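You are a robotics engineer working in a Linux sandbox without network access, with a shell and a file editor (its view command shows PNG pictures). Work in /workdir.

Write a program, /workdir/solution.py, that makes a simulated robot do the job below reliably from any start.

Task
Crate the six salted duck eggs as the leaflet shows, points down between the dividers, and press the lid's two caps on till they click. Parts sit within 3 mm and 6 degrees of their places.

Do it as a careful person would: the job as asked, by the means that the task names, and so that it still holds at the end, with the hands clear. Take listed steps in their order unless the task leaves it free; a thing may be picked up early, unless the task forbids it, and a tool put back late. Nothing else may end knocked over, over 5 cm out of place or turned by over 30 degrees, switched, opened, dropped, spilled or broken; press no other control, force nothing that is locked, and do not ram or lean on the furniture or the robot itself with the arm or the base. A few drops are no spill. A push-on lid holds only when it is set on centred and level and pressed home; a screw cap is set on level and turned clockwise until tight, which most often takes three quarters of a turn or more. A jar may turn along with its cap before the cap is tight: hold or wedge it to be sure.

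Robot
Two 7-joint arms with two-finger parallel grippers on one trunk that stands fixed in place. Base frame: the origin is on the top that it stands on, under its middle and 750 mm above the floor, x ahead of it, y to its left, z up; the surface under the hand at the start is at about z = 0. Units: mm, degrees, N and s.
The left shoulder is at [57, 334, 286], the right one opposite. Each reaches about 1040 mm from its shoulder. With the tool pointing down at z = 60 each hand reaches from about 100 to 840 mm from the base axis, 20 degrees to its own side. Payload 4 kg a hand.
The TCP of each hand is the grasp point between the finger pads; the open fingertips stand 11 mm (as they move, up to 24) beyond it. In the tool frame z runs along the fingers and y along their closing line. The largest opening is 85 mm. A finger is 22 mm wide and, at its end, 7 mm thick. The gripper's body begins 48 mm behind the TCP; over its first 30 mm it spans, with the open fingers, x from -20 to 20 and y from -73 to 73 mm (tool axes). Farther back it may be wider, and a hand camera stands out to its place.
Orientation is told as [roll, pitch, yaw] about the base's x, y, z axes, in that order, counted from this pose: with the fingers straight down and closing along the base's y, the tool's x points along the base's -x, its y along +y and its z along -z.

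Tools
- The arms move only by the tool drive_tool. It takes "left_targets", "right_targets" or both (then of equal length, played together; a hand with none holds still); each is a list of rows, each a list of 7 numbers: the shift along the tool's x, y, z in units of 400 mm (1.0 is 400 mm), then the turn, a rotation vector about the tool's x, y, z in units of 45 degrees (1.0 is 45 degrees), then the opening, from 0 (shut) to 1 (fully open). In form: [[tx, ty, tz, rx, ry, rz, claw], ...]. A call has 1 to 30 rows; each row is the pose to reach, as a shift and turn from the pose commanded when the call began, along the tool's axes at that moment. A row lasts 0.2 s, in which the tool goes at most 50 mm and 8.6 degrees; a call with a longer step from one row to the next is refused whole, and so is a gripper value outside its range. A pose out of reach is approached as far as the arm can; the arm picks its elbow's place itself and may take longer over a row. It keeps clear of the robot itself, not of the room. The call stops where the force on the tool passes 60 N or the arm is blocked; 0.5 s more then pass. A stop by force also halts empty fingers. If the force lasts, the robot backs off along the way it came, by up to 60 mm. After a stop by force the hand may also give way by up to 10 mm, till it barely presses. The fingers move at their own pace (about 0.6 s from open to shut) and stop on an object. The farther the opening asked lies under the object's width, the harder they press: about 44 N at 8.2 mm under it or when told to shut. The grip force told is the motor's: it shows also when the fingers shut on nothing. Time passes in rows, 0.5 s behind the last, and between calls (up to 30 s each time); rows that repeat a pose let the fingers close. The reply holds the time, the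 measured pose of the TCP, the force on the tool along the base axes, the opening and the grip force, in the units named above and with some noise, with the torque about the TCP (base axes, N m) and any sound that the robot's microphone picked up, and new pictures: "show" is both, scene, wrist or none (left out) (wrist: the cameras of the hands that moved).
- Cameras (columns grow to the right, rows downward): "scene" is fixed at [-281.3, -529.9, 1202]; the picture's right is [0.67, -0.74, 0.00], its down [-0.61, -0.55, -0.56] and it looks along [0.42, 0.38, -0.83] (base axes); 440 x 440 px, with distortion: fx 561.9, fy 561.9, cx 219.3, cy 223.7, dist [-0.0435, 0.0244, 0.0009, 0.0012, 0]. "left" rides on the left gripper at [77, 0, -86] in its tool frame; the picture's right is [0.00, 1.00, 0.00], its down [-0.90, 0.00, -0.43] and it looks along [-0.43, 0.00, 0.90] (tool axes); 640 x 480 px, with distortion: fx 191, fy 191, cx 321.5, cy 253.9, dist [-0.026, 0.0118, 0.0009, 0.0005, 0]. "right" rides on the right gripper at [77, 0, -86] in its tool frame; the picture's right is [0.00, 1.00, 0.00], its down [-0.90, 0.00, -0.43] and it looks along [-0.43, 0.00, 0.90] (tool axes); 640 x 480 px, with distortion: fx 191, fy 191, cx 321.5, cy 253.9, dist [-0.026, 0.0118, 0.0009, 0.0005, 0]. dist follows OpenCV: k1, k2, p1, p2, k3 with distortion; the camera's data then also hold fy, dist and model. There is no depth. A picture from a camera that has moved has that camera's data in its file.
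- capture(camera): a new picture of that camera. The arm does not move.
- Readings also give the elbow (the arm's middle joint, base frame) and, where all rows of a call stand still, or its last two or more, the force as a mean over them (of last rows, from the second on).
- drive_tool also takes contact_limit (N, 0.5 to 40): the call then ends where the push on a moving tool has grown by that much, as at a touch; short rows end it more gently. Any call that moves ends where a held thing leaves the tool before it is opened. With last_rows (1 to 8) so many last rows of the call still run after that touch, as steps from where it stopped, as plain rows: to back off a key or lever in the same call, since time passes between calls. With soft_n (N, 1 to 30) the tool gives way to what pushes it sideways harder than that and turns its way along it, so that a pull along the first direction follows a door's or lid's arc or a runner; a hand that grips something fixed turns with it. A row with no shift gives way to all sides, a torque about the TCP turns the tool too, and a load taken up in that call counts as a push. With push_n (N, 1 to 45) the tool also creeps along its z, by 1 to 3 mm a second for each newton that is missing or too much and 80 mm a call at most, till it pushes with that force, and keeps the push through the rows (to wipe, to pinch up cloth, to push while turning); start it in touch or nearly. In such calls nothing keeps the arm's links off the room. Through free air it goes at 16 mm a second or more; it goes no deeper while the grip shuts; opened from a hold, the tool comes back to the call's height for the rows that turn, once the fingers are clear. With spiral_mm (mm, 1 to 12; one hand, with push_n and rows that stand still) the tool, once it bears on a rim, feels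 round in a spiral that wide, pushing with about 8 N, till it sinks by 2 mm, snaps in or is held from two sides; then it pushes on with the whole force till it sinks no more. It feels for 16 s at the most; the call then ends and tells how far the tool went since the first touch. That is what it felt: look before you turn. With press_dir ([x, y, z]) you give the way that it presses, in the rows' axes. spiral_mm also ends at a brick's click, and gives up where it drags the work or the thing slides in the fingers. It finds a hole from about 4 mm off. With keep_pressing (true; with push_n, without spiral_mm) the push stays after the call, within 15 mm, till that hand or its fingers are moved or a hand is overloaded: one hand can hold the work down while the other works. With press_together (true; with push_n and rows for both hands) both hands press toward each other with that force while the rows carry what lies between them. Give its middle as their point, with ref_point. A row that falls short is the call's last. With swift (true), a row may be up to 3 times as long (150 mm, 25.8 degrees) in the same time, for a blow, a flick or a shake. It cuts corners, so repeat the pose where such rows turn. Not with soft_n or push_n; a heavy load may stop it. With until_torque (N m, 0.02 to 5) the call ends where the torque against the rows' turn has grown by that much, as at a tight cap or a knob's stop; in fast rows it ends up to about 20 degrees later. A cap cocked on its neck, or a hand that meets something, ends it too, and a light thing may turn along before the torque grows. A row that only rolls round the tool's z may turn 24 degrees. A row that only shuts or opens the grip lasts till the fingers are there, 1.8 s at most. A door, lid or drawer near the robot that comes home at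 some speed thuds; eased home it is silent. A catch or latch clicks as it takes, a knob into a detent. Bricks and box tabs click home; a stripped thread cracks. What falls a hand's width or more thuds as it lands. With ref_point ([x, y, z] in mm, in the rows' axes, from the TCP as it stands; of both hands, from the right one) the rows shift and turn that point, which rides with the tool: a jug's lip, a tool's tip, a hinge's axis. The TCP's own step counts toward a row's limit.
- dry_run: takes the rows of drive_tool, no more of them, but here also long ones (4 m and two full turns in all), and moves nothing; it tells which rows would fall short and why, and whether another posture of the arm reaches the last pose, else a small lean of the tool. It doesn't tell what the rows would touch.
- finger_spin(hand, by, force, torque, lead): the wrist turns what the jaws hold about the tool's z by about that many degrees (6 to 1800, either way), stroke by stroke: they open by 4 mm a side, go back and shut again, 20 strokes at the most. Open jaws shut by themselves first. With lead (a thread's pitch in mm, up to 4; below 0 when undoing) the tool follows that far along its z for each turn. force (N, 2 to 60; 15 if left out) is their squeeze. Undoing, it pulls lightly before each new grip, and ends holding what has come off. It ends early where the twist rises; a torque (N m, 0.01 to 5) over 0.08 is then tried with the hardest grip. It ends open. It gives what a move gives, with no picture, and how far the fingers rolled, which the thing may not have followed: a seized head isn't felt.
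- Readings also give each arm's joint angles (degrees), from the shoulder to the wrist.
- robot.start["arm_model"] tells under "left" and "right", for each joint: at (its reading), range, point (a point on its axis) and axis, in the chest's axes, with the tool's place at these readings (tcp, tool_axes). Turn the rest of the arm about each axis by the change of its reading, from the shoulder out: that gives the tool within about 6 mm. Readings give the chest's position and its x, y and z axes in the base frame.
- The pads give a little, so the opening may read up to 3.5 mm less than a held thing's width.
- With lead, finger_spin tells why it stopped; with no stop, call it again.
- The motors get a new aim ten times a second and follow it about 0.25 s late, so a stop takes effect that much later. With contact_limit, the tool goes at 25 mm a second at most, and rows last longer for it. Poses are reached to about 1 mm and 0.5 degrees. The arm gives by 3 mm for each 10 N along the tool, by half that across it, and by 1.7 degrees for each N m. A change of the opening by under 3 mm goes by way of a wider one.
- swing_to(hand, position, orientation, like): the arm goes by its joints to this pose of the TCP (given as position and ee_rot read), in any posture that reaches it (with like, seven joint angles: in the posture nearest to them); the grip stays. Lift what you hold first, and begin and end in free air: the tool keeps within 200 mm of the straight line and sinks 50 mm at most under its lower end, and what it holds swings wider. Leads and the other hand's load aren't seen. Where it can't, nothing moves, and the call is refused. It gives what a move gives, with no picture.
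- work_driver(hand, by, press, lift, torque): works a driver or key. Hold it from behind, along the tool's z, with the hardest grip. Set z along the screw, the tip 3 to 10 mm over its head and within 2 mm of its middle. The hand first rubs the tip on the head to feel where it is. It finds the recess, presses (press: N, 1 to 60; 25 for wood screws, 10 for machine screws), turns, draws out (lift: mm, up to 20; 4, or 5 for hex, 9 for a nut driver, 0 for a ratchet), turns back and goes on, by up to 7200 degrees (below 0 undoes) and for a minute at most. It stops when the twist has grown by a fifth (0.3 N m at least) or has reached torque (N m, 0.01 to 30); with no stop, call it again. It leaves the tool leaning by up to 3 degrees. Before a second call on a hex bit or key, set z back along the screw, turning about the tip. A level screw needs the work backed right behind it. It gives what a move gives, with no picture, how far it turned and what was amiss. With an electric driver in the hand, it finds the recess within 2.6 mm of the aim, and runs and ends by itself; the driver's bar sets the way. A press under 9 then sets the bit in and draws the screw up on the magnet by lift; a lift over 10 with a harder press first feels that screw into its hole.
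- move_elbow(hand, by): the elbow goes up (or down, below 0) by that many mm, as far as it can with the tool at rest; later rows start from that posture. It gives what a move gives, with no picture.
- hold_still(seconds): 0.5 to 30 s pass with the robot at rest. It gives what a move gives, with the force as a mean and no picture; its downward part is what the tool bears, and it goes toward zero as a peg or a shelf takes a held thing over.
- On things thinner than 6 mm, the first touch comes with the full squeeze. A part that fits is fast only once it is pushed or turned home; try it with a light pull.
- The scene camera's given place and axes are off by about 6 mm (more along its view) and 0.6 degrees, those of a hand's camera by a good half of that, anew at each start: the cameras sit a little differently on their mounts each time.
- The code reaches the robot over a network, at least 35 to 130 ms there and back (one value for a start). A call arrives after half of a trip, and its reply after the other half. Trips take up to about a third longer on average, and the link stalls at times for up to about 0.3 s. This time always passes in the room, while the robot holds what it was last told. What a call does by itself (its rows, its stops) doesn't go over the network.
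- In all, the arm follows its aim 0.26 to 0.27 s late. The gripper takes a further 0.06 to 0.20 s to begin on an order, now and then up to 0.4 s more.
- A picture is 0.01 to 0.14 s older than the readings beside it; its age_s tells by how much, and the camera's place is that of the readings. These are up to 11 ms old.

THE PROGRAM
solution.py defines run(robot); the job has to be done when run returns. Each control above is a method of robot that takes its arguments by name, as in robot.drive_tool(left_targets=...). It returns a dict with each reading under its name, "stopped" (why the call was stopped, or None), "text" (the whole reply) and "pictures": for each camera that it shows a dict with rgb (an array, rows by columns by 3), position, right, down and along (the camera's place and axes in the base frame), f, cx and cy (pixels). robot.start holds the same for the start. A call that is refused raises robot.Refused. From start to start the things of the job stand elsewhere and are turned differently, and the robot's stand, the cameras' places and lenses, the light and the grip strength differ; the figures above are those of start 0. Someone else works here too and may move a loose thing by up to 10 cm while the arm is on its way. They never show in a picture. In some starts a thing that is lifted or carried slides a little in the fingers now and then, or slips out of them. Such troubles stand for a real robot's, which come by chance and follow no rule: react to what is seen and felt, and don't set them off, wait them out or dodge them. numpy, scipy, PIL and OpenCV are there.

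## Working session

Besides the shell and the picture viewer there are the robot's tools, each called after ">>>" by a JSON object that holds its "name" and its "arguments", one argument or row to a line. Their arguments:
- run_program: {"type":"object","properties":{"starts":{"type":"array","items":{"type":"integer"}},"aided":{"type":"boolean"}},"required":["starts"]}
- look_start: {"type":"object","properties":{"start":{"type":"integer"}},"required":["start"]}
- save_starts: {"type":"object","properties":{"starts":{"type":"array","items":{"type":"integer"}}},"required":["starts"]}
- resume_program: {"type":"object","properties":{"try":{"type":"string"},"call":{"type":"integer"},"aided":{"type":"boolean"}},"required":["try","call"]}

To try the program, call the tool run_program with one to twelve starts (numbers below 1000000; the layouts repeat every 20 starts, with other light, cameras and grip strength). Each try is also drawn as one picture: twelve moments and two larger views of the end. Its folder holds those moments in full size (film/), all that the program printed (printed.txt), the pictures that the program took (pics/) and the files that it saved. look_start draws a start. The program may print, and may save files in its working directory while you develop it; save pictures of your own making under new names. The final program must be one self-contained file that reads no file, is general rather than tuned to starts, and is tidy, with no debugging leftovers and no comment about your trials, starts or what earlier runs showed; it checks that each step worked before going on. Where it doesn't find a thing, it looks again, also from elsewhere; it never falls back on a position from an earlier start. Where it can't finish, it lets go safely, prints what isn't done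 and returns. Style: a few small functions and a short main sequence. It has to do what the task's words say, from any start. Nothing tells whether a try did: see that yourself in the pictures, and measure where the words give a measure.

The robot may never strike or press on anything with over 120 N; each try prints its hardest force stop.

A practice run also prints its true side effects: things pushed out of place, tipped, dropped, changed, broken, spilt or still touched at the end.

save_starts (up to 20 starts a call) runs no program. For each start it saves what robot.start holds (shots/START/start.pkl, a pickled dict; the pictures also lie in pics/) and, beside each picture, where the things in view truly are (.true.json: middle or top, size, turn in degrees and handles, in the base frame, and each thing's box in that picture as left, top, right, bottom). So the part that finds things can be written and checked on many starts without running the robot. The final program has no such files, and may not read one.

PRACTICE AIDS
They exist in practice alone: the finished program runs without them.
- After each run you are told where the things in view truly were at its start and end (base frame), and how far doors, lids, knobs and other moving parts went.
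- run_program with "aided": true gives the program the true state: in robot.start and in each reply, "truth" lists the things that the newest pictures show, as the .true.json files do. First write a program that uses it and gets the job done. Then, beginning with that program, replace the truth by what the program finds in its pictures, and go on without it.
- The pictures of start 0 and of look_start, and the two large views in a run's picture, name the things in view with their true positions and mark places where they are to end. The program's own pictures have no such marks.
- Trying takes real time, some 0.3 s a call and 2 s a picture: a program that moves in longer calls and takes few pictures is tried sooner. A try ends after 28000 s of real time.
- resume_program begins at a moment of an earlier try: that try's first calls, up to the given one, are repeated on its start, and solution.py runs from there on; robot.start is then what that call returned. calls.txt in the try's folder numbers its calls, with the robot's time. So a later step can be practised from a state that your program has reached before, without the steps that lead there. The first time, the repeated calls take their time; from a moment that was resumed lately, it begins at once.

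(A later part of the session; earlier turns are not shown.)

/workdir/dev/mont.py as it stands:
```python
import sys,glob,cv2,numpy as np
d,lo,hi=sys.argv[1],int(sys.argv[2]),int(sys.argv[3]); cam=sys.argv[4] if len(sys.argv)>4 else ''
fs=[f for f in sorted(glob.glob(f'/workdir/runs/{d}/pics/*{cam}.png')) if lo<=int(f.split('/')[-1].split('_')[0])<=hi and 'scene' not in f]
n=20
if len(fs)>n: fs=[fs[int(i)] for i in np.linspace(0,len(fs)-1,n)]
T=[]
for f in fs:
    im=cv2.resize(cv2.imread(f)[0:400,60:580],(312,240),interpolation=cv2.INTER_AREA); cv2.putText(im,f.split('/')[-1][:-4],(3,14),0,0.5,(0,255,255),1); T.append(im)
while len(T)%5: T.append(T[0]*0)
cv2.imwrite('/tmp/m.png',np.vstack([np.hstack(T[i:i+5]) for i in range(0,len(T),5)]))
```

View /tmp/m8413.png

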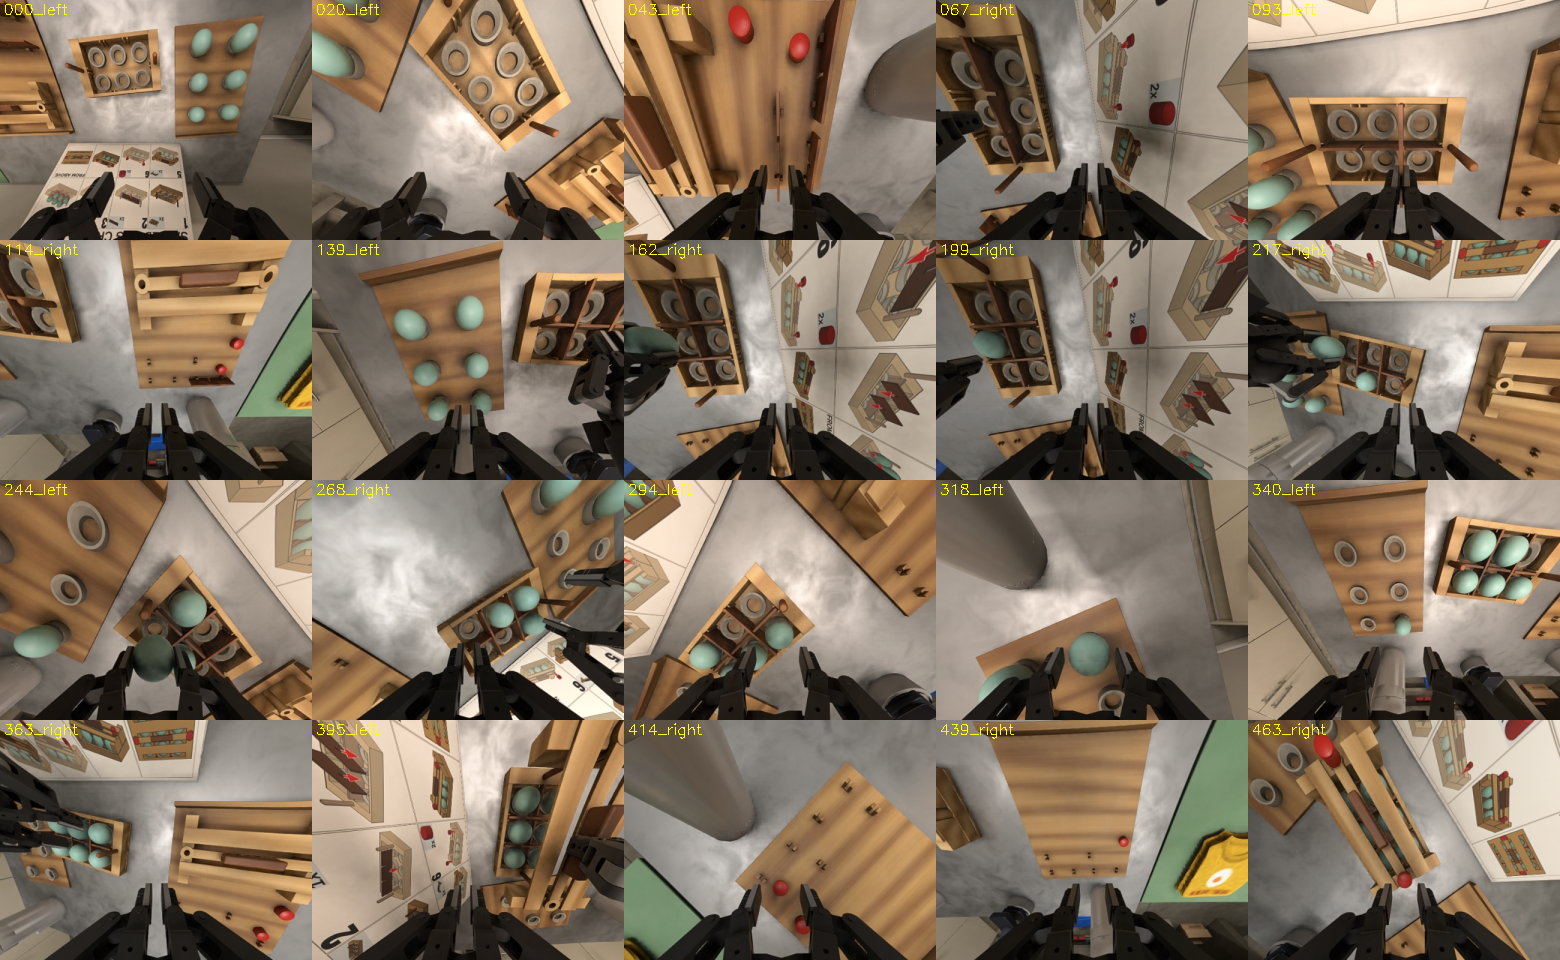

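View /tmp/m8415L.png

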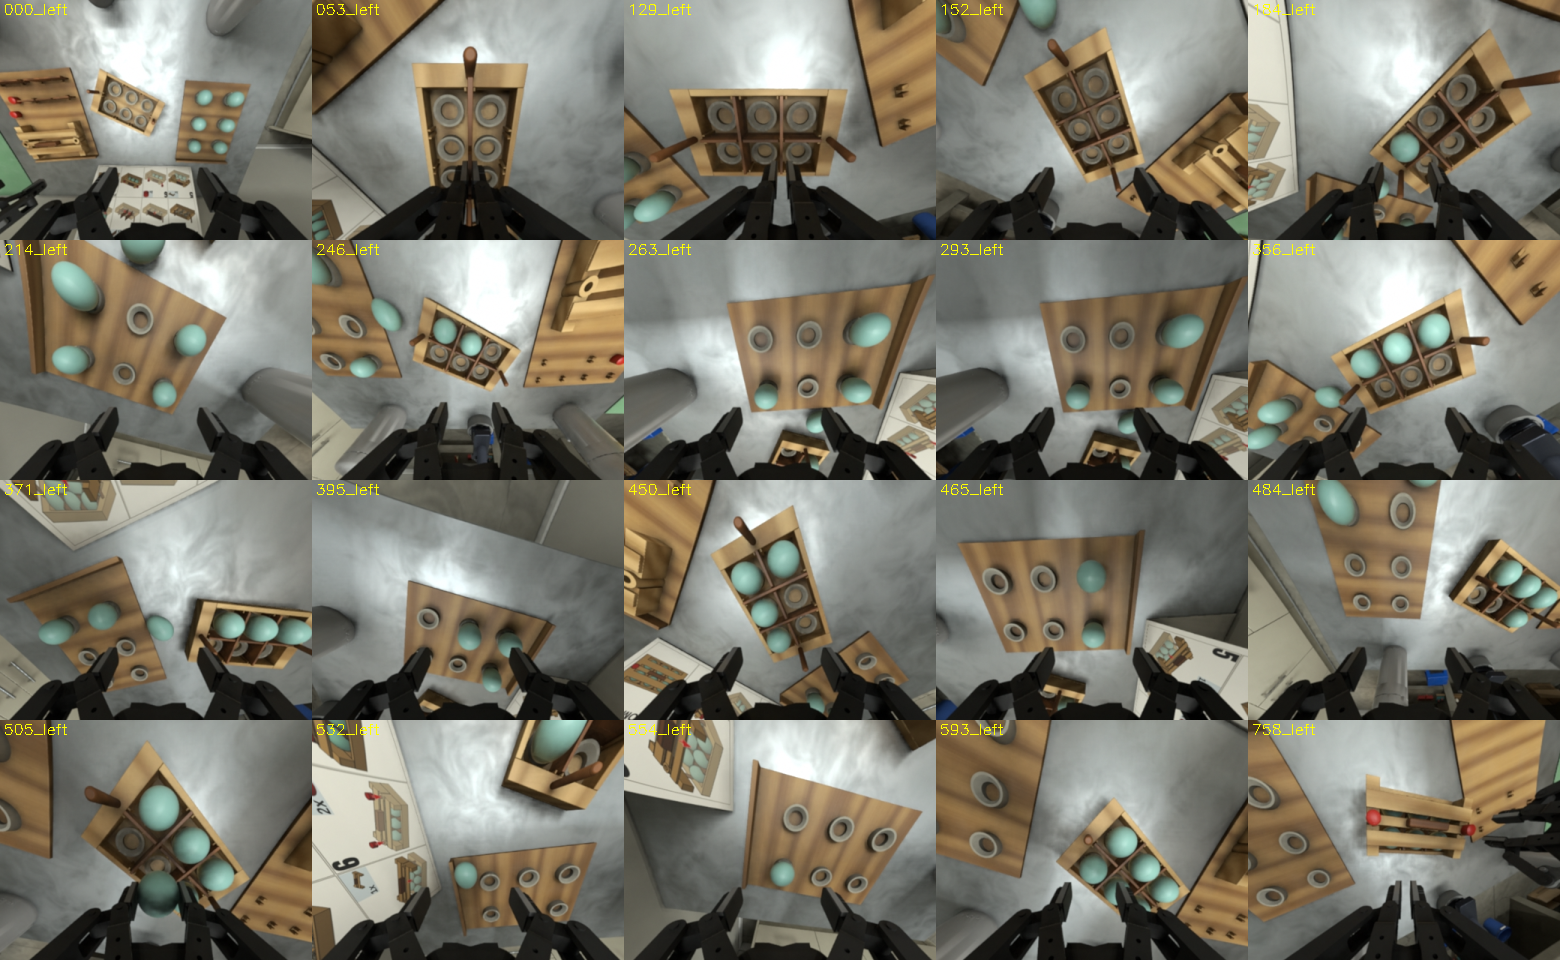

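View /tmp/m8415R.png

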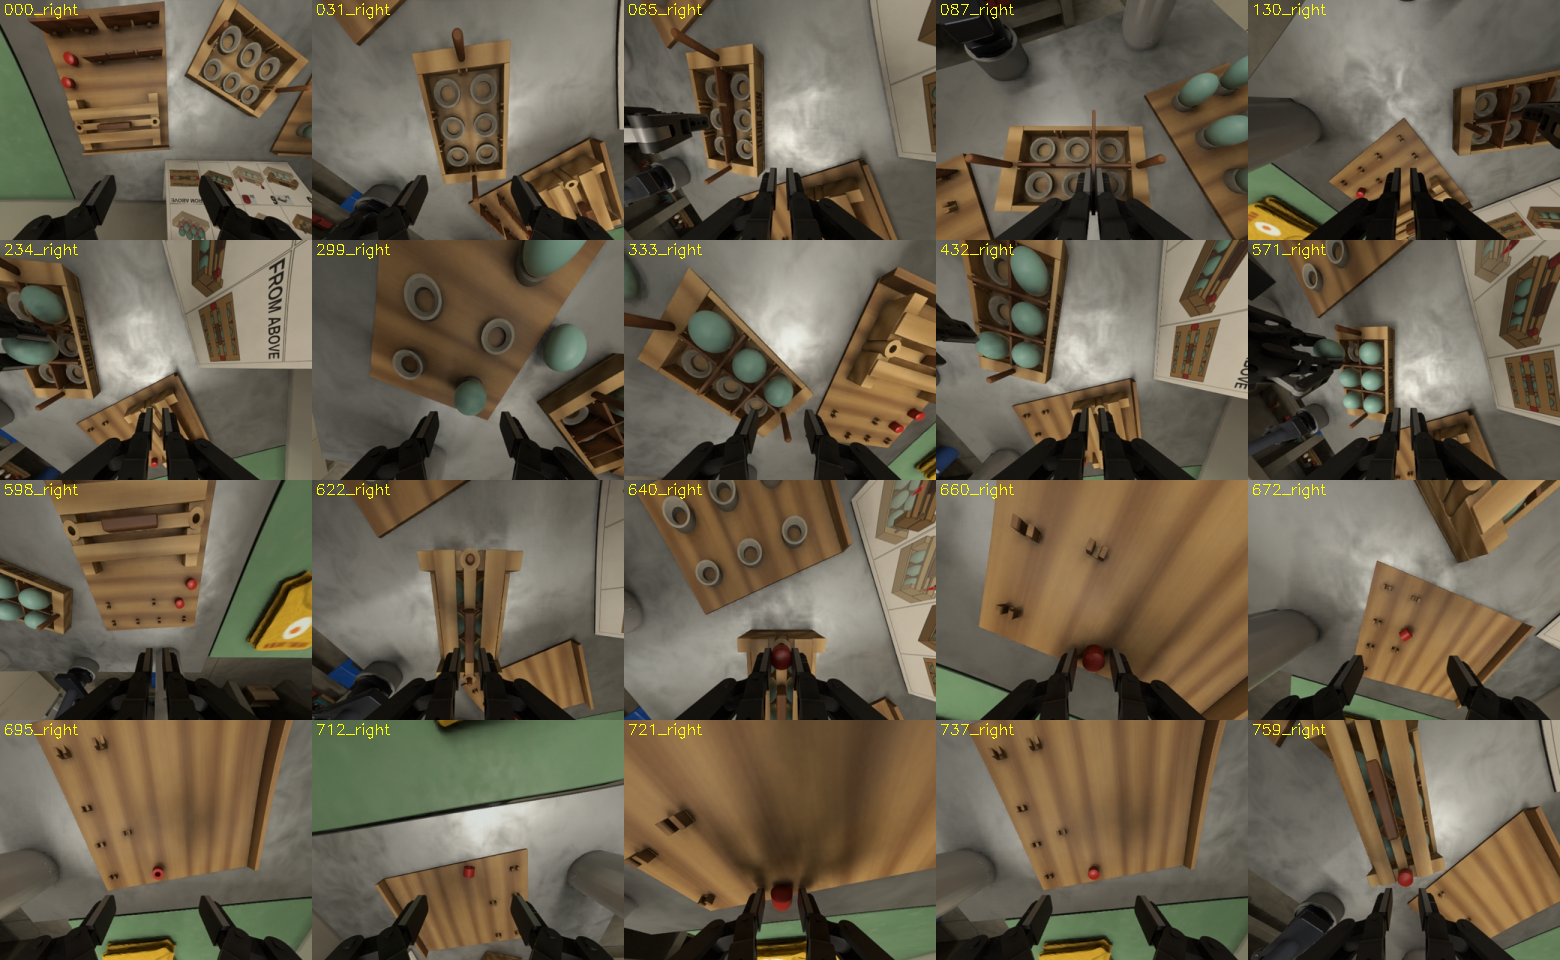

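View /tmp/m8408R.png

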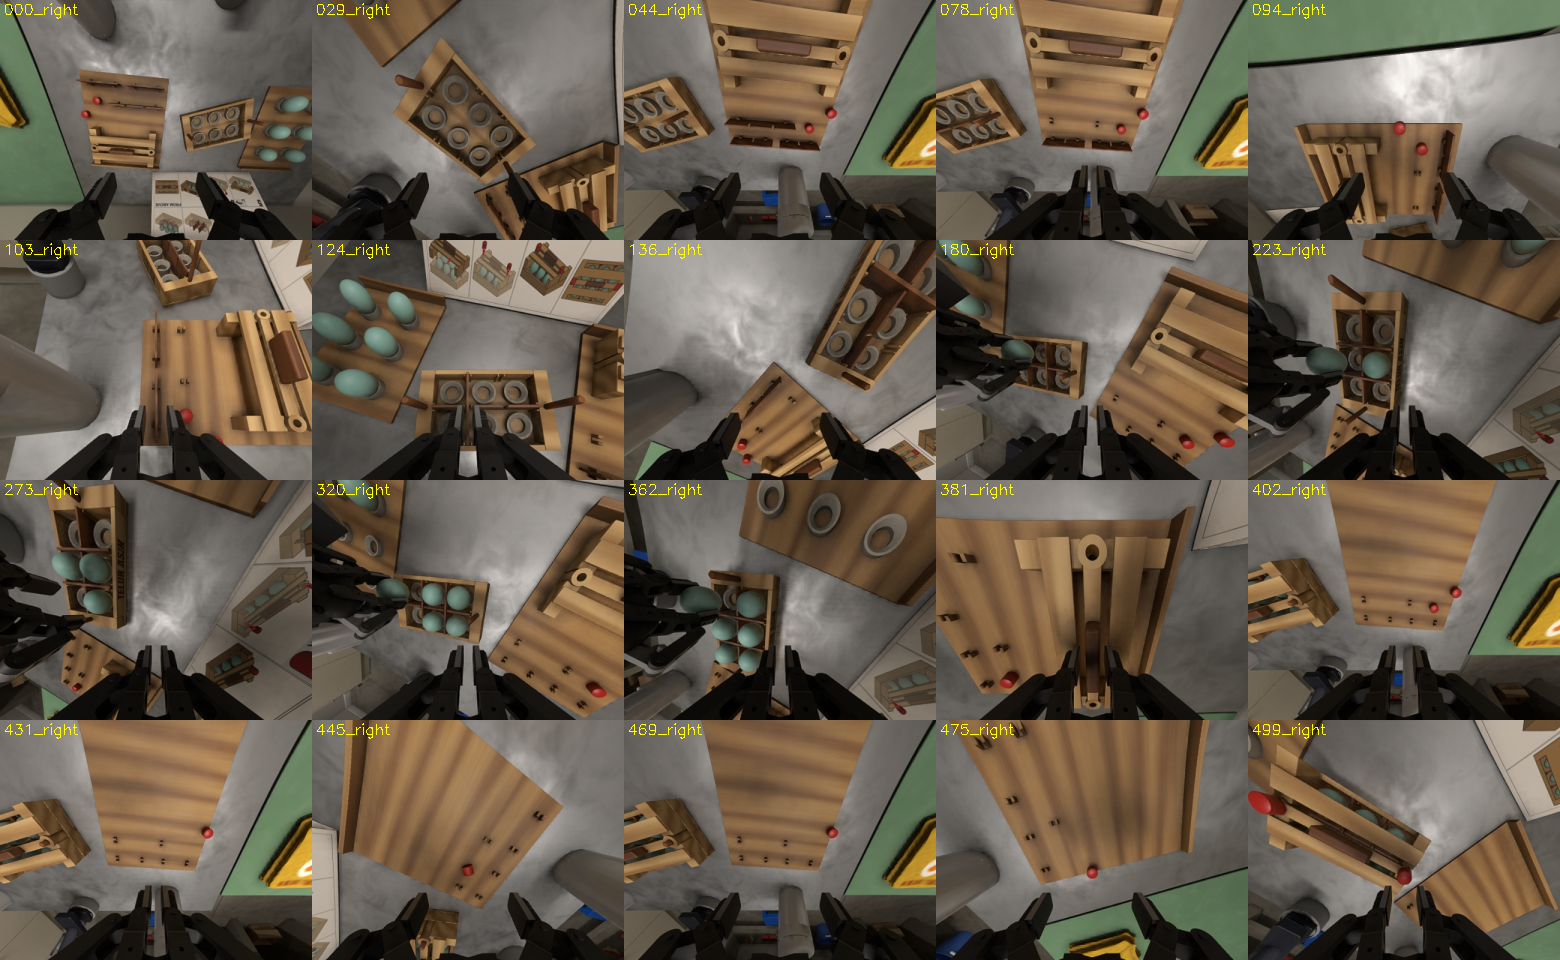

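```bash
cd /workdir && python3 dev/mont.py 063_start8415 461 563 left && cp /tmp/m.png /tmp/mA.png; ls runs/063_start8401/pics/*.png | xargs -n1 basename | sed 's/.png//;s/_left/L/;s/_right/R/;s/_scene/S/' | tr '\n' ' '; python3 dev/mont.py 063_start8401 130 420 left && cp /tmp/m.png /tmp/mB.png; echo; cmp solution.py runs/063_start8401/solution.py && echo same
```

```text
000L 000R 000S 012L 015L 017L 020L 026R 028R 031R 033R 036R 041L 044L 053L 054R 064L 065R 070R 075L 077L 087L 088R 097L 098R 103R 107R 109R 117L 118R 127L 128R 133L 136L 138L 146L 147R 156L 157R 170L 171R 174L 178L 180L 188L 189R 197L 198R 207L 208R 221L 222R 226L 229L 231L 240L 241R 249L 250R 255L 259L 261L 269L 270R 278L 279R 292L 293R 296L 298L 302L 304L 309L 311L 313L 316L 319L 321L 323L 325L 327L 331L 333L 340L 341R 350L 351R 363L 364R 367L 369L 372L 374L 376L 378L 380L 382L 384L 388L 390L 397L 398R 406L 407R 420L 421R 425R 428R 430R 438L 439R 447L 448R 451R 454R 457R 465L 466R 474L 475R 479R 484R 486R 493L 494R 502L 503R 
same
```

View /tmp/mA.png

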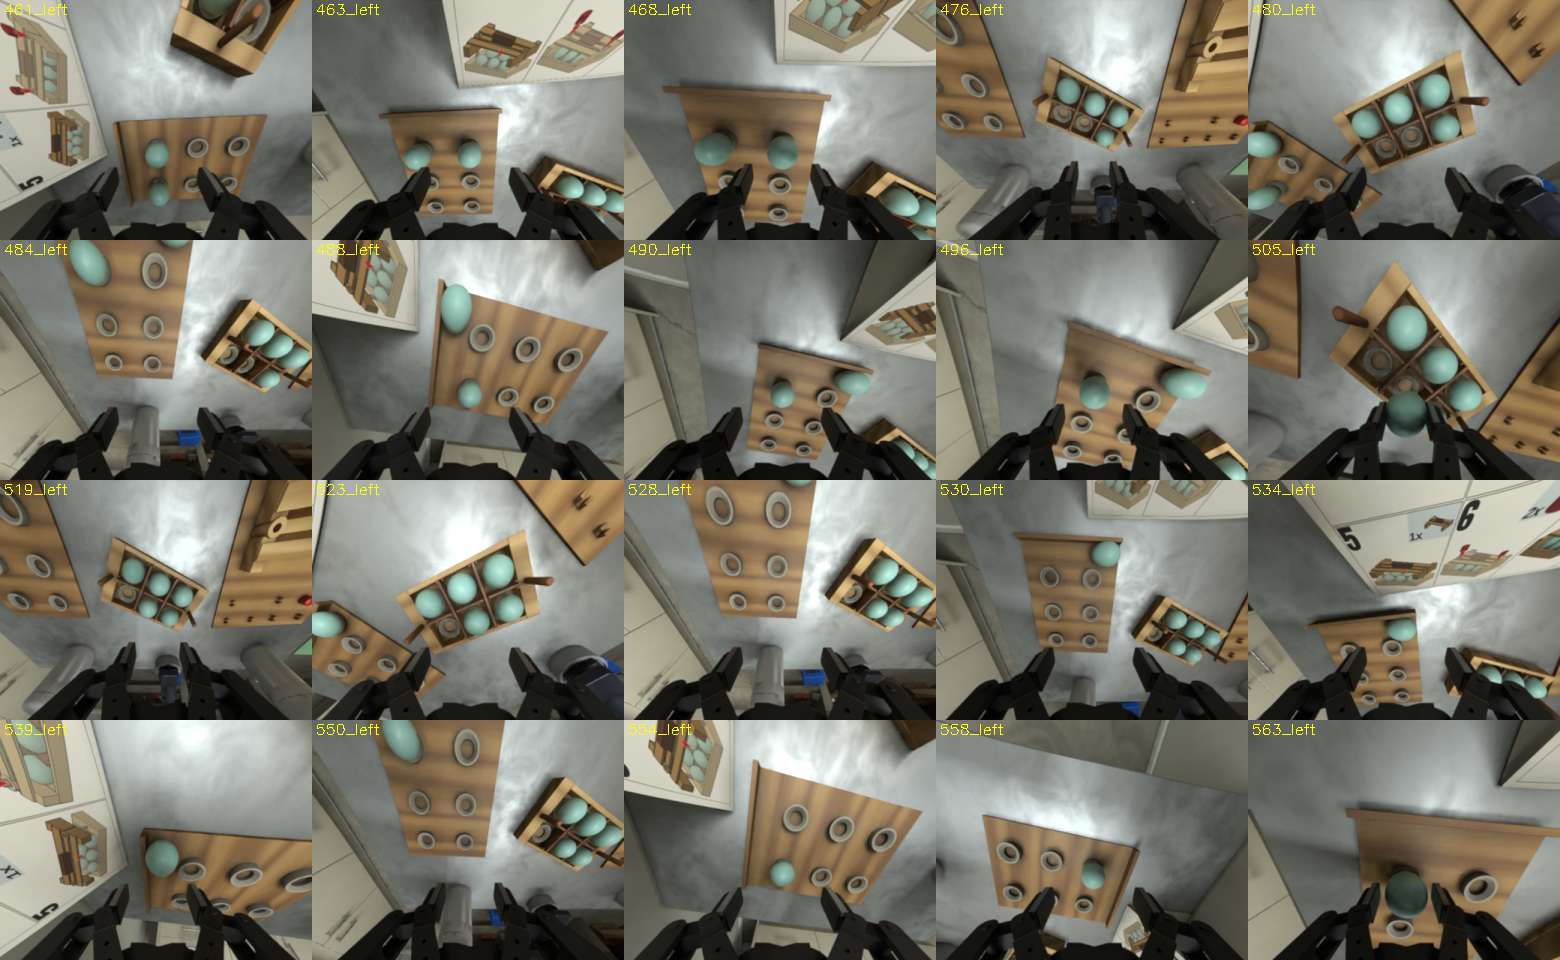

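View /tmp/mB.png

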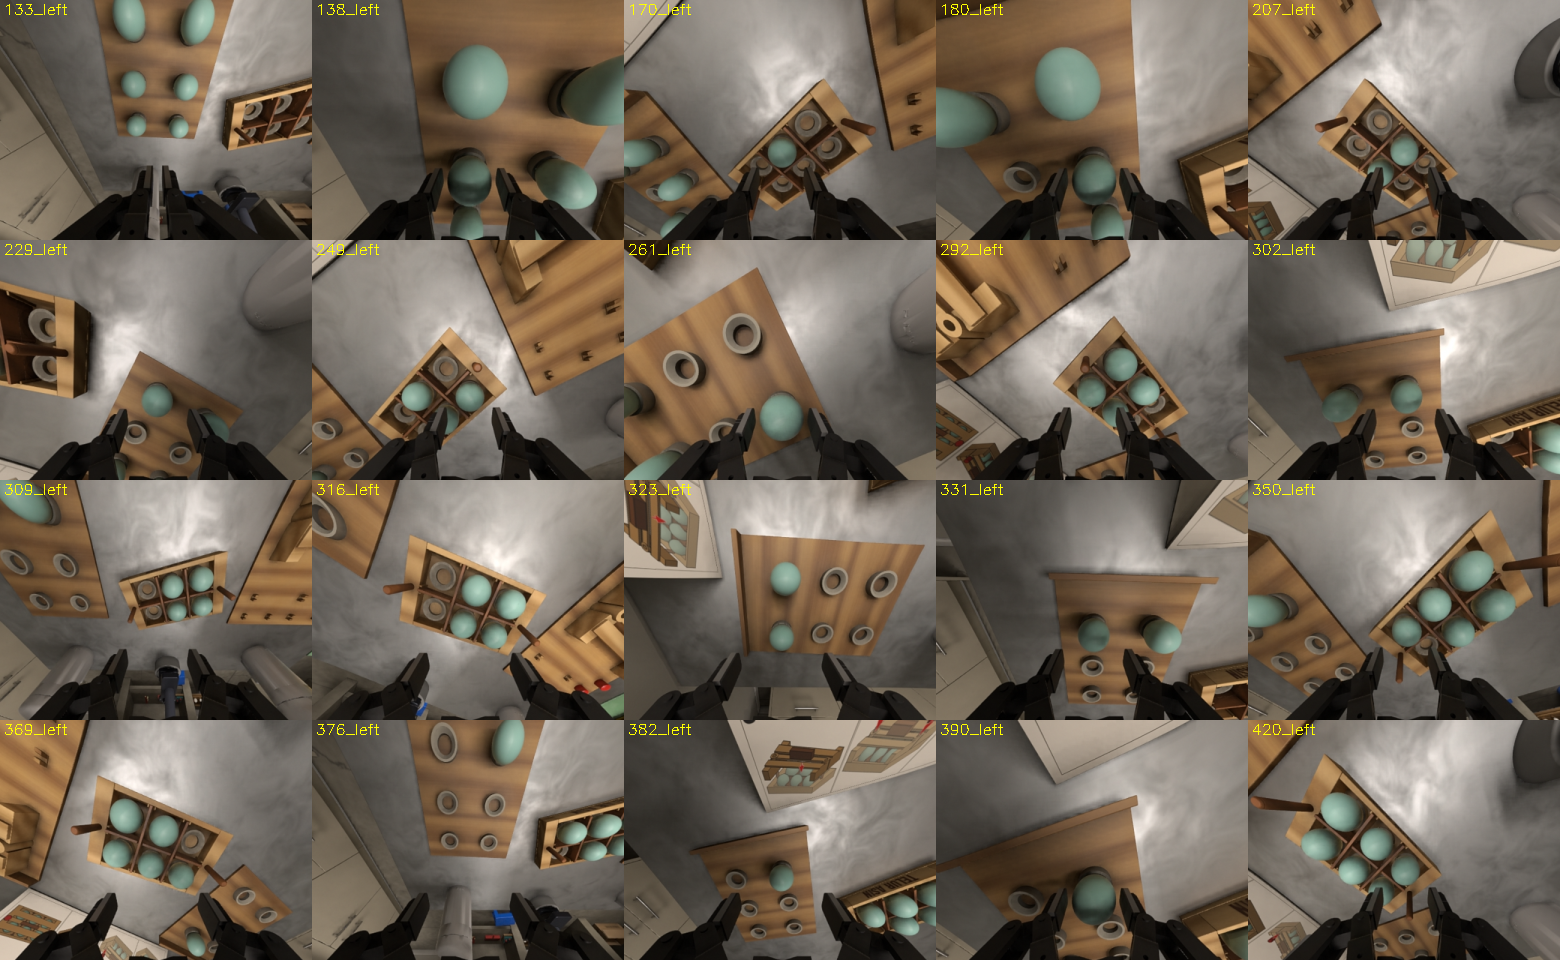

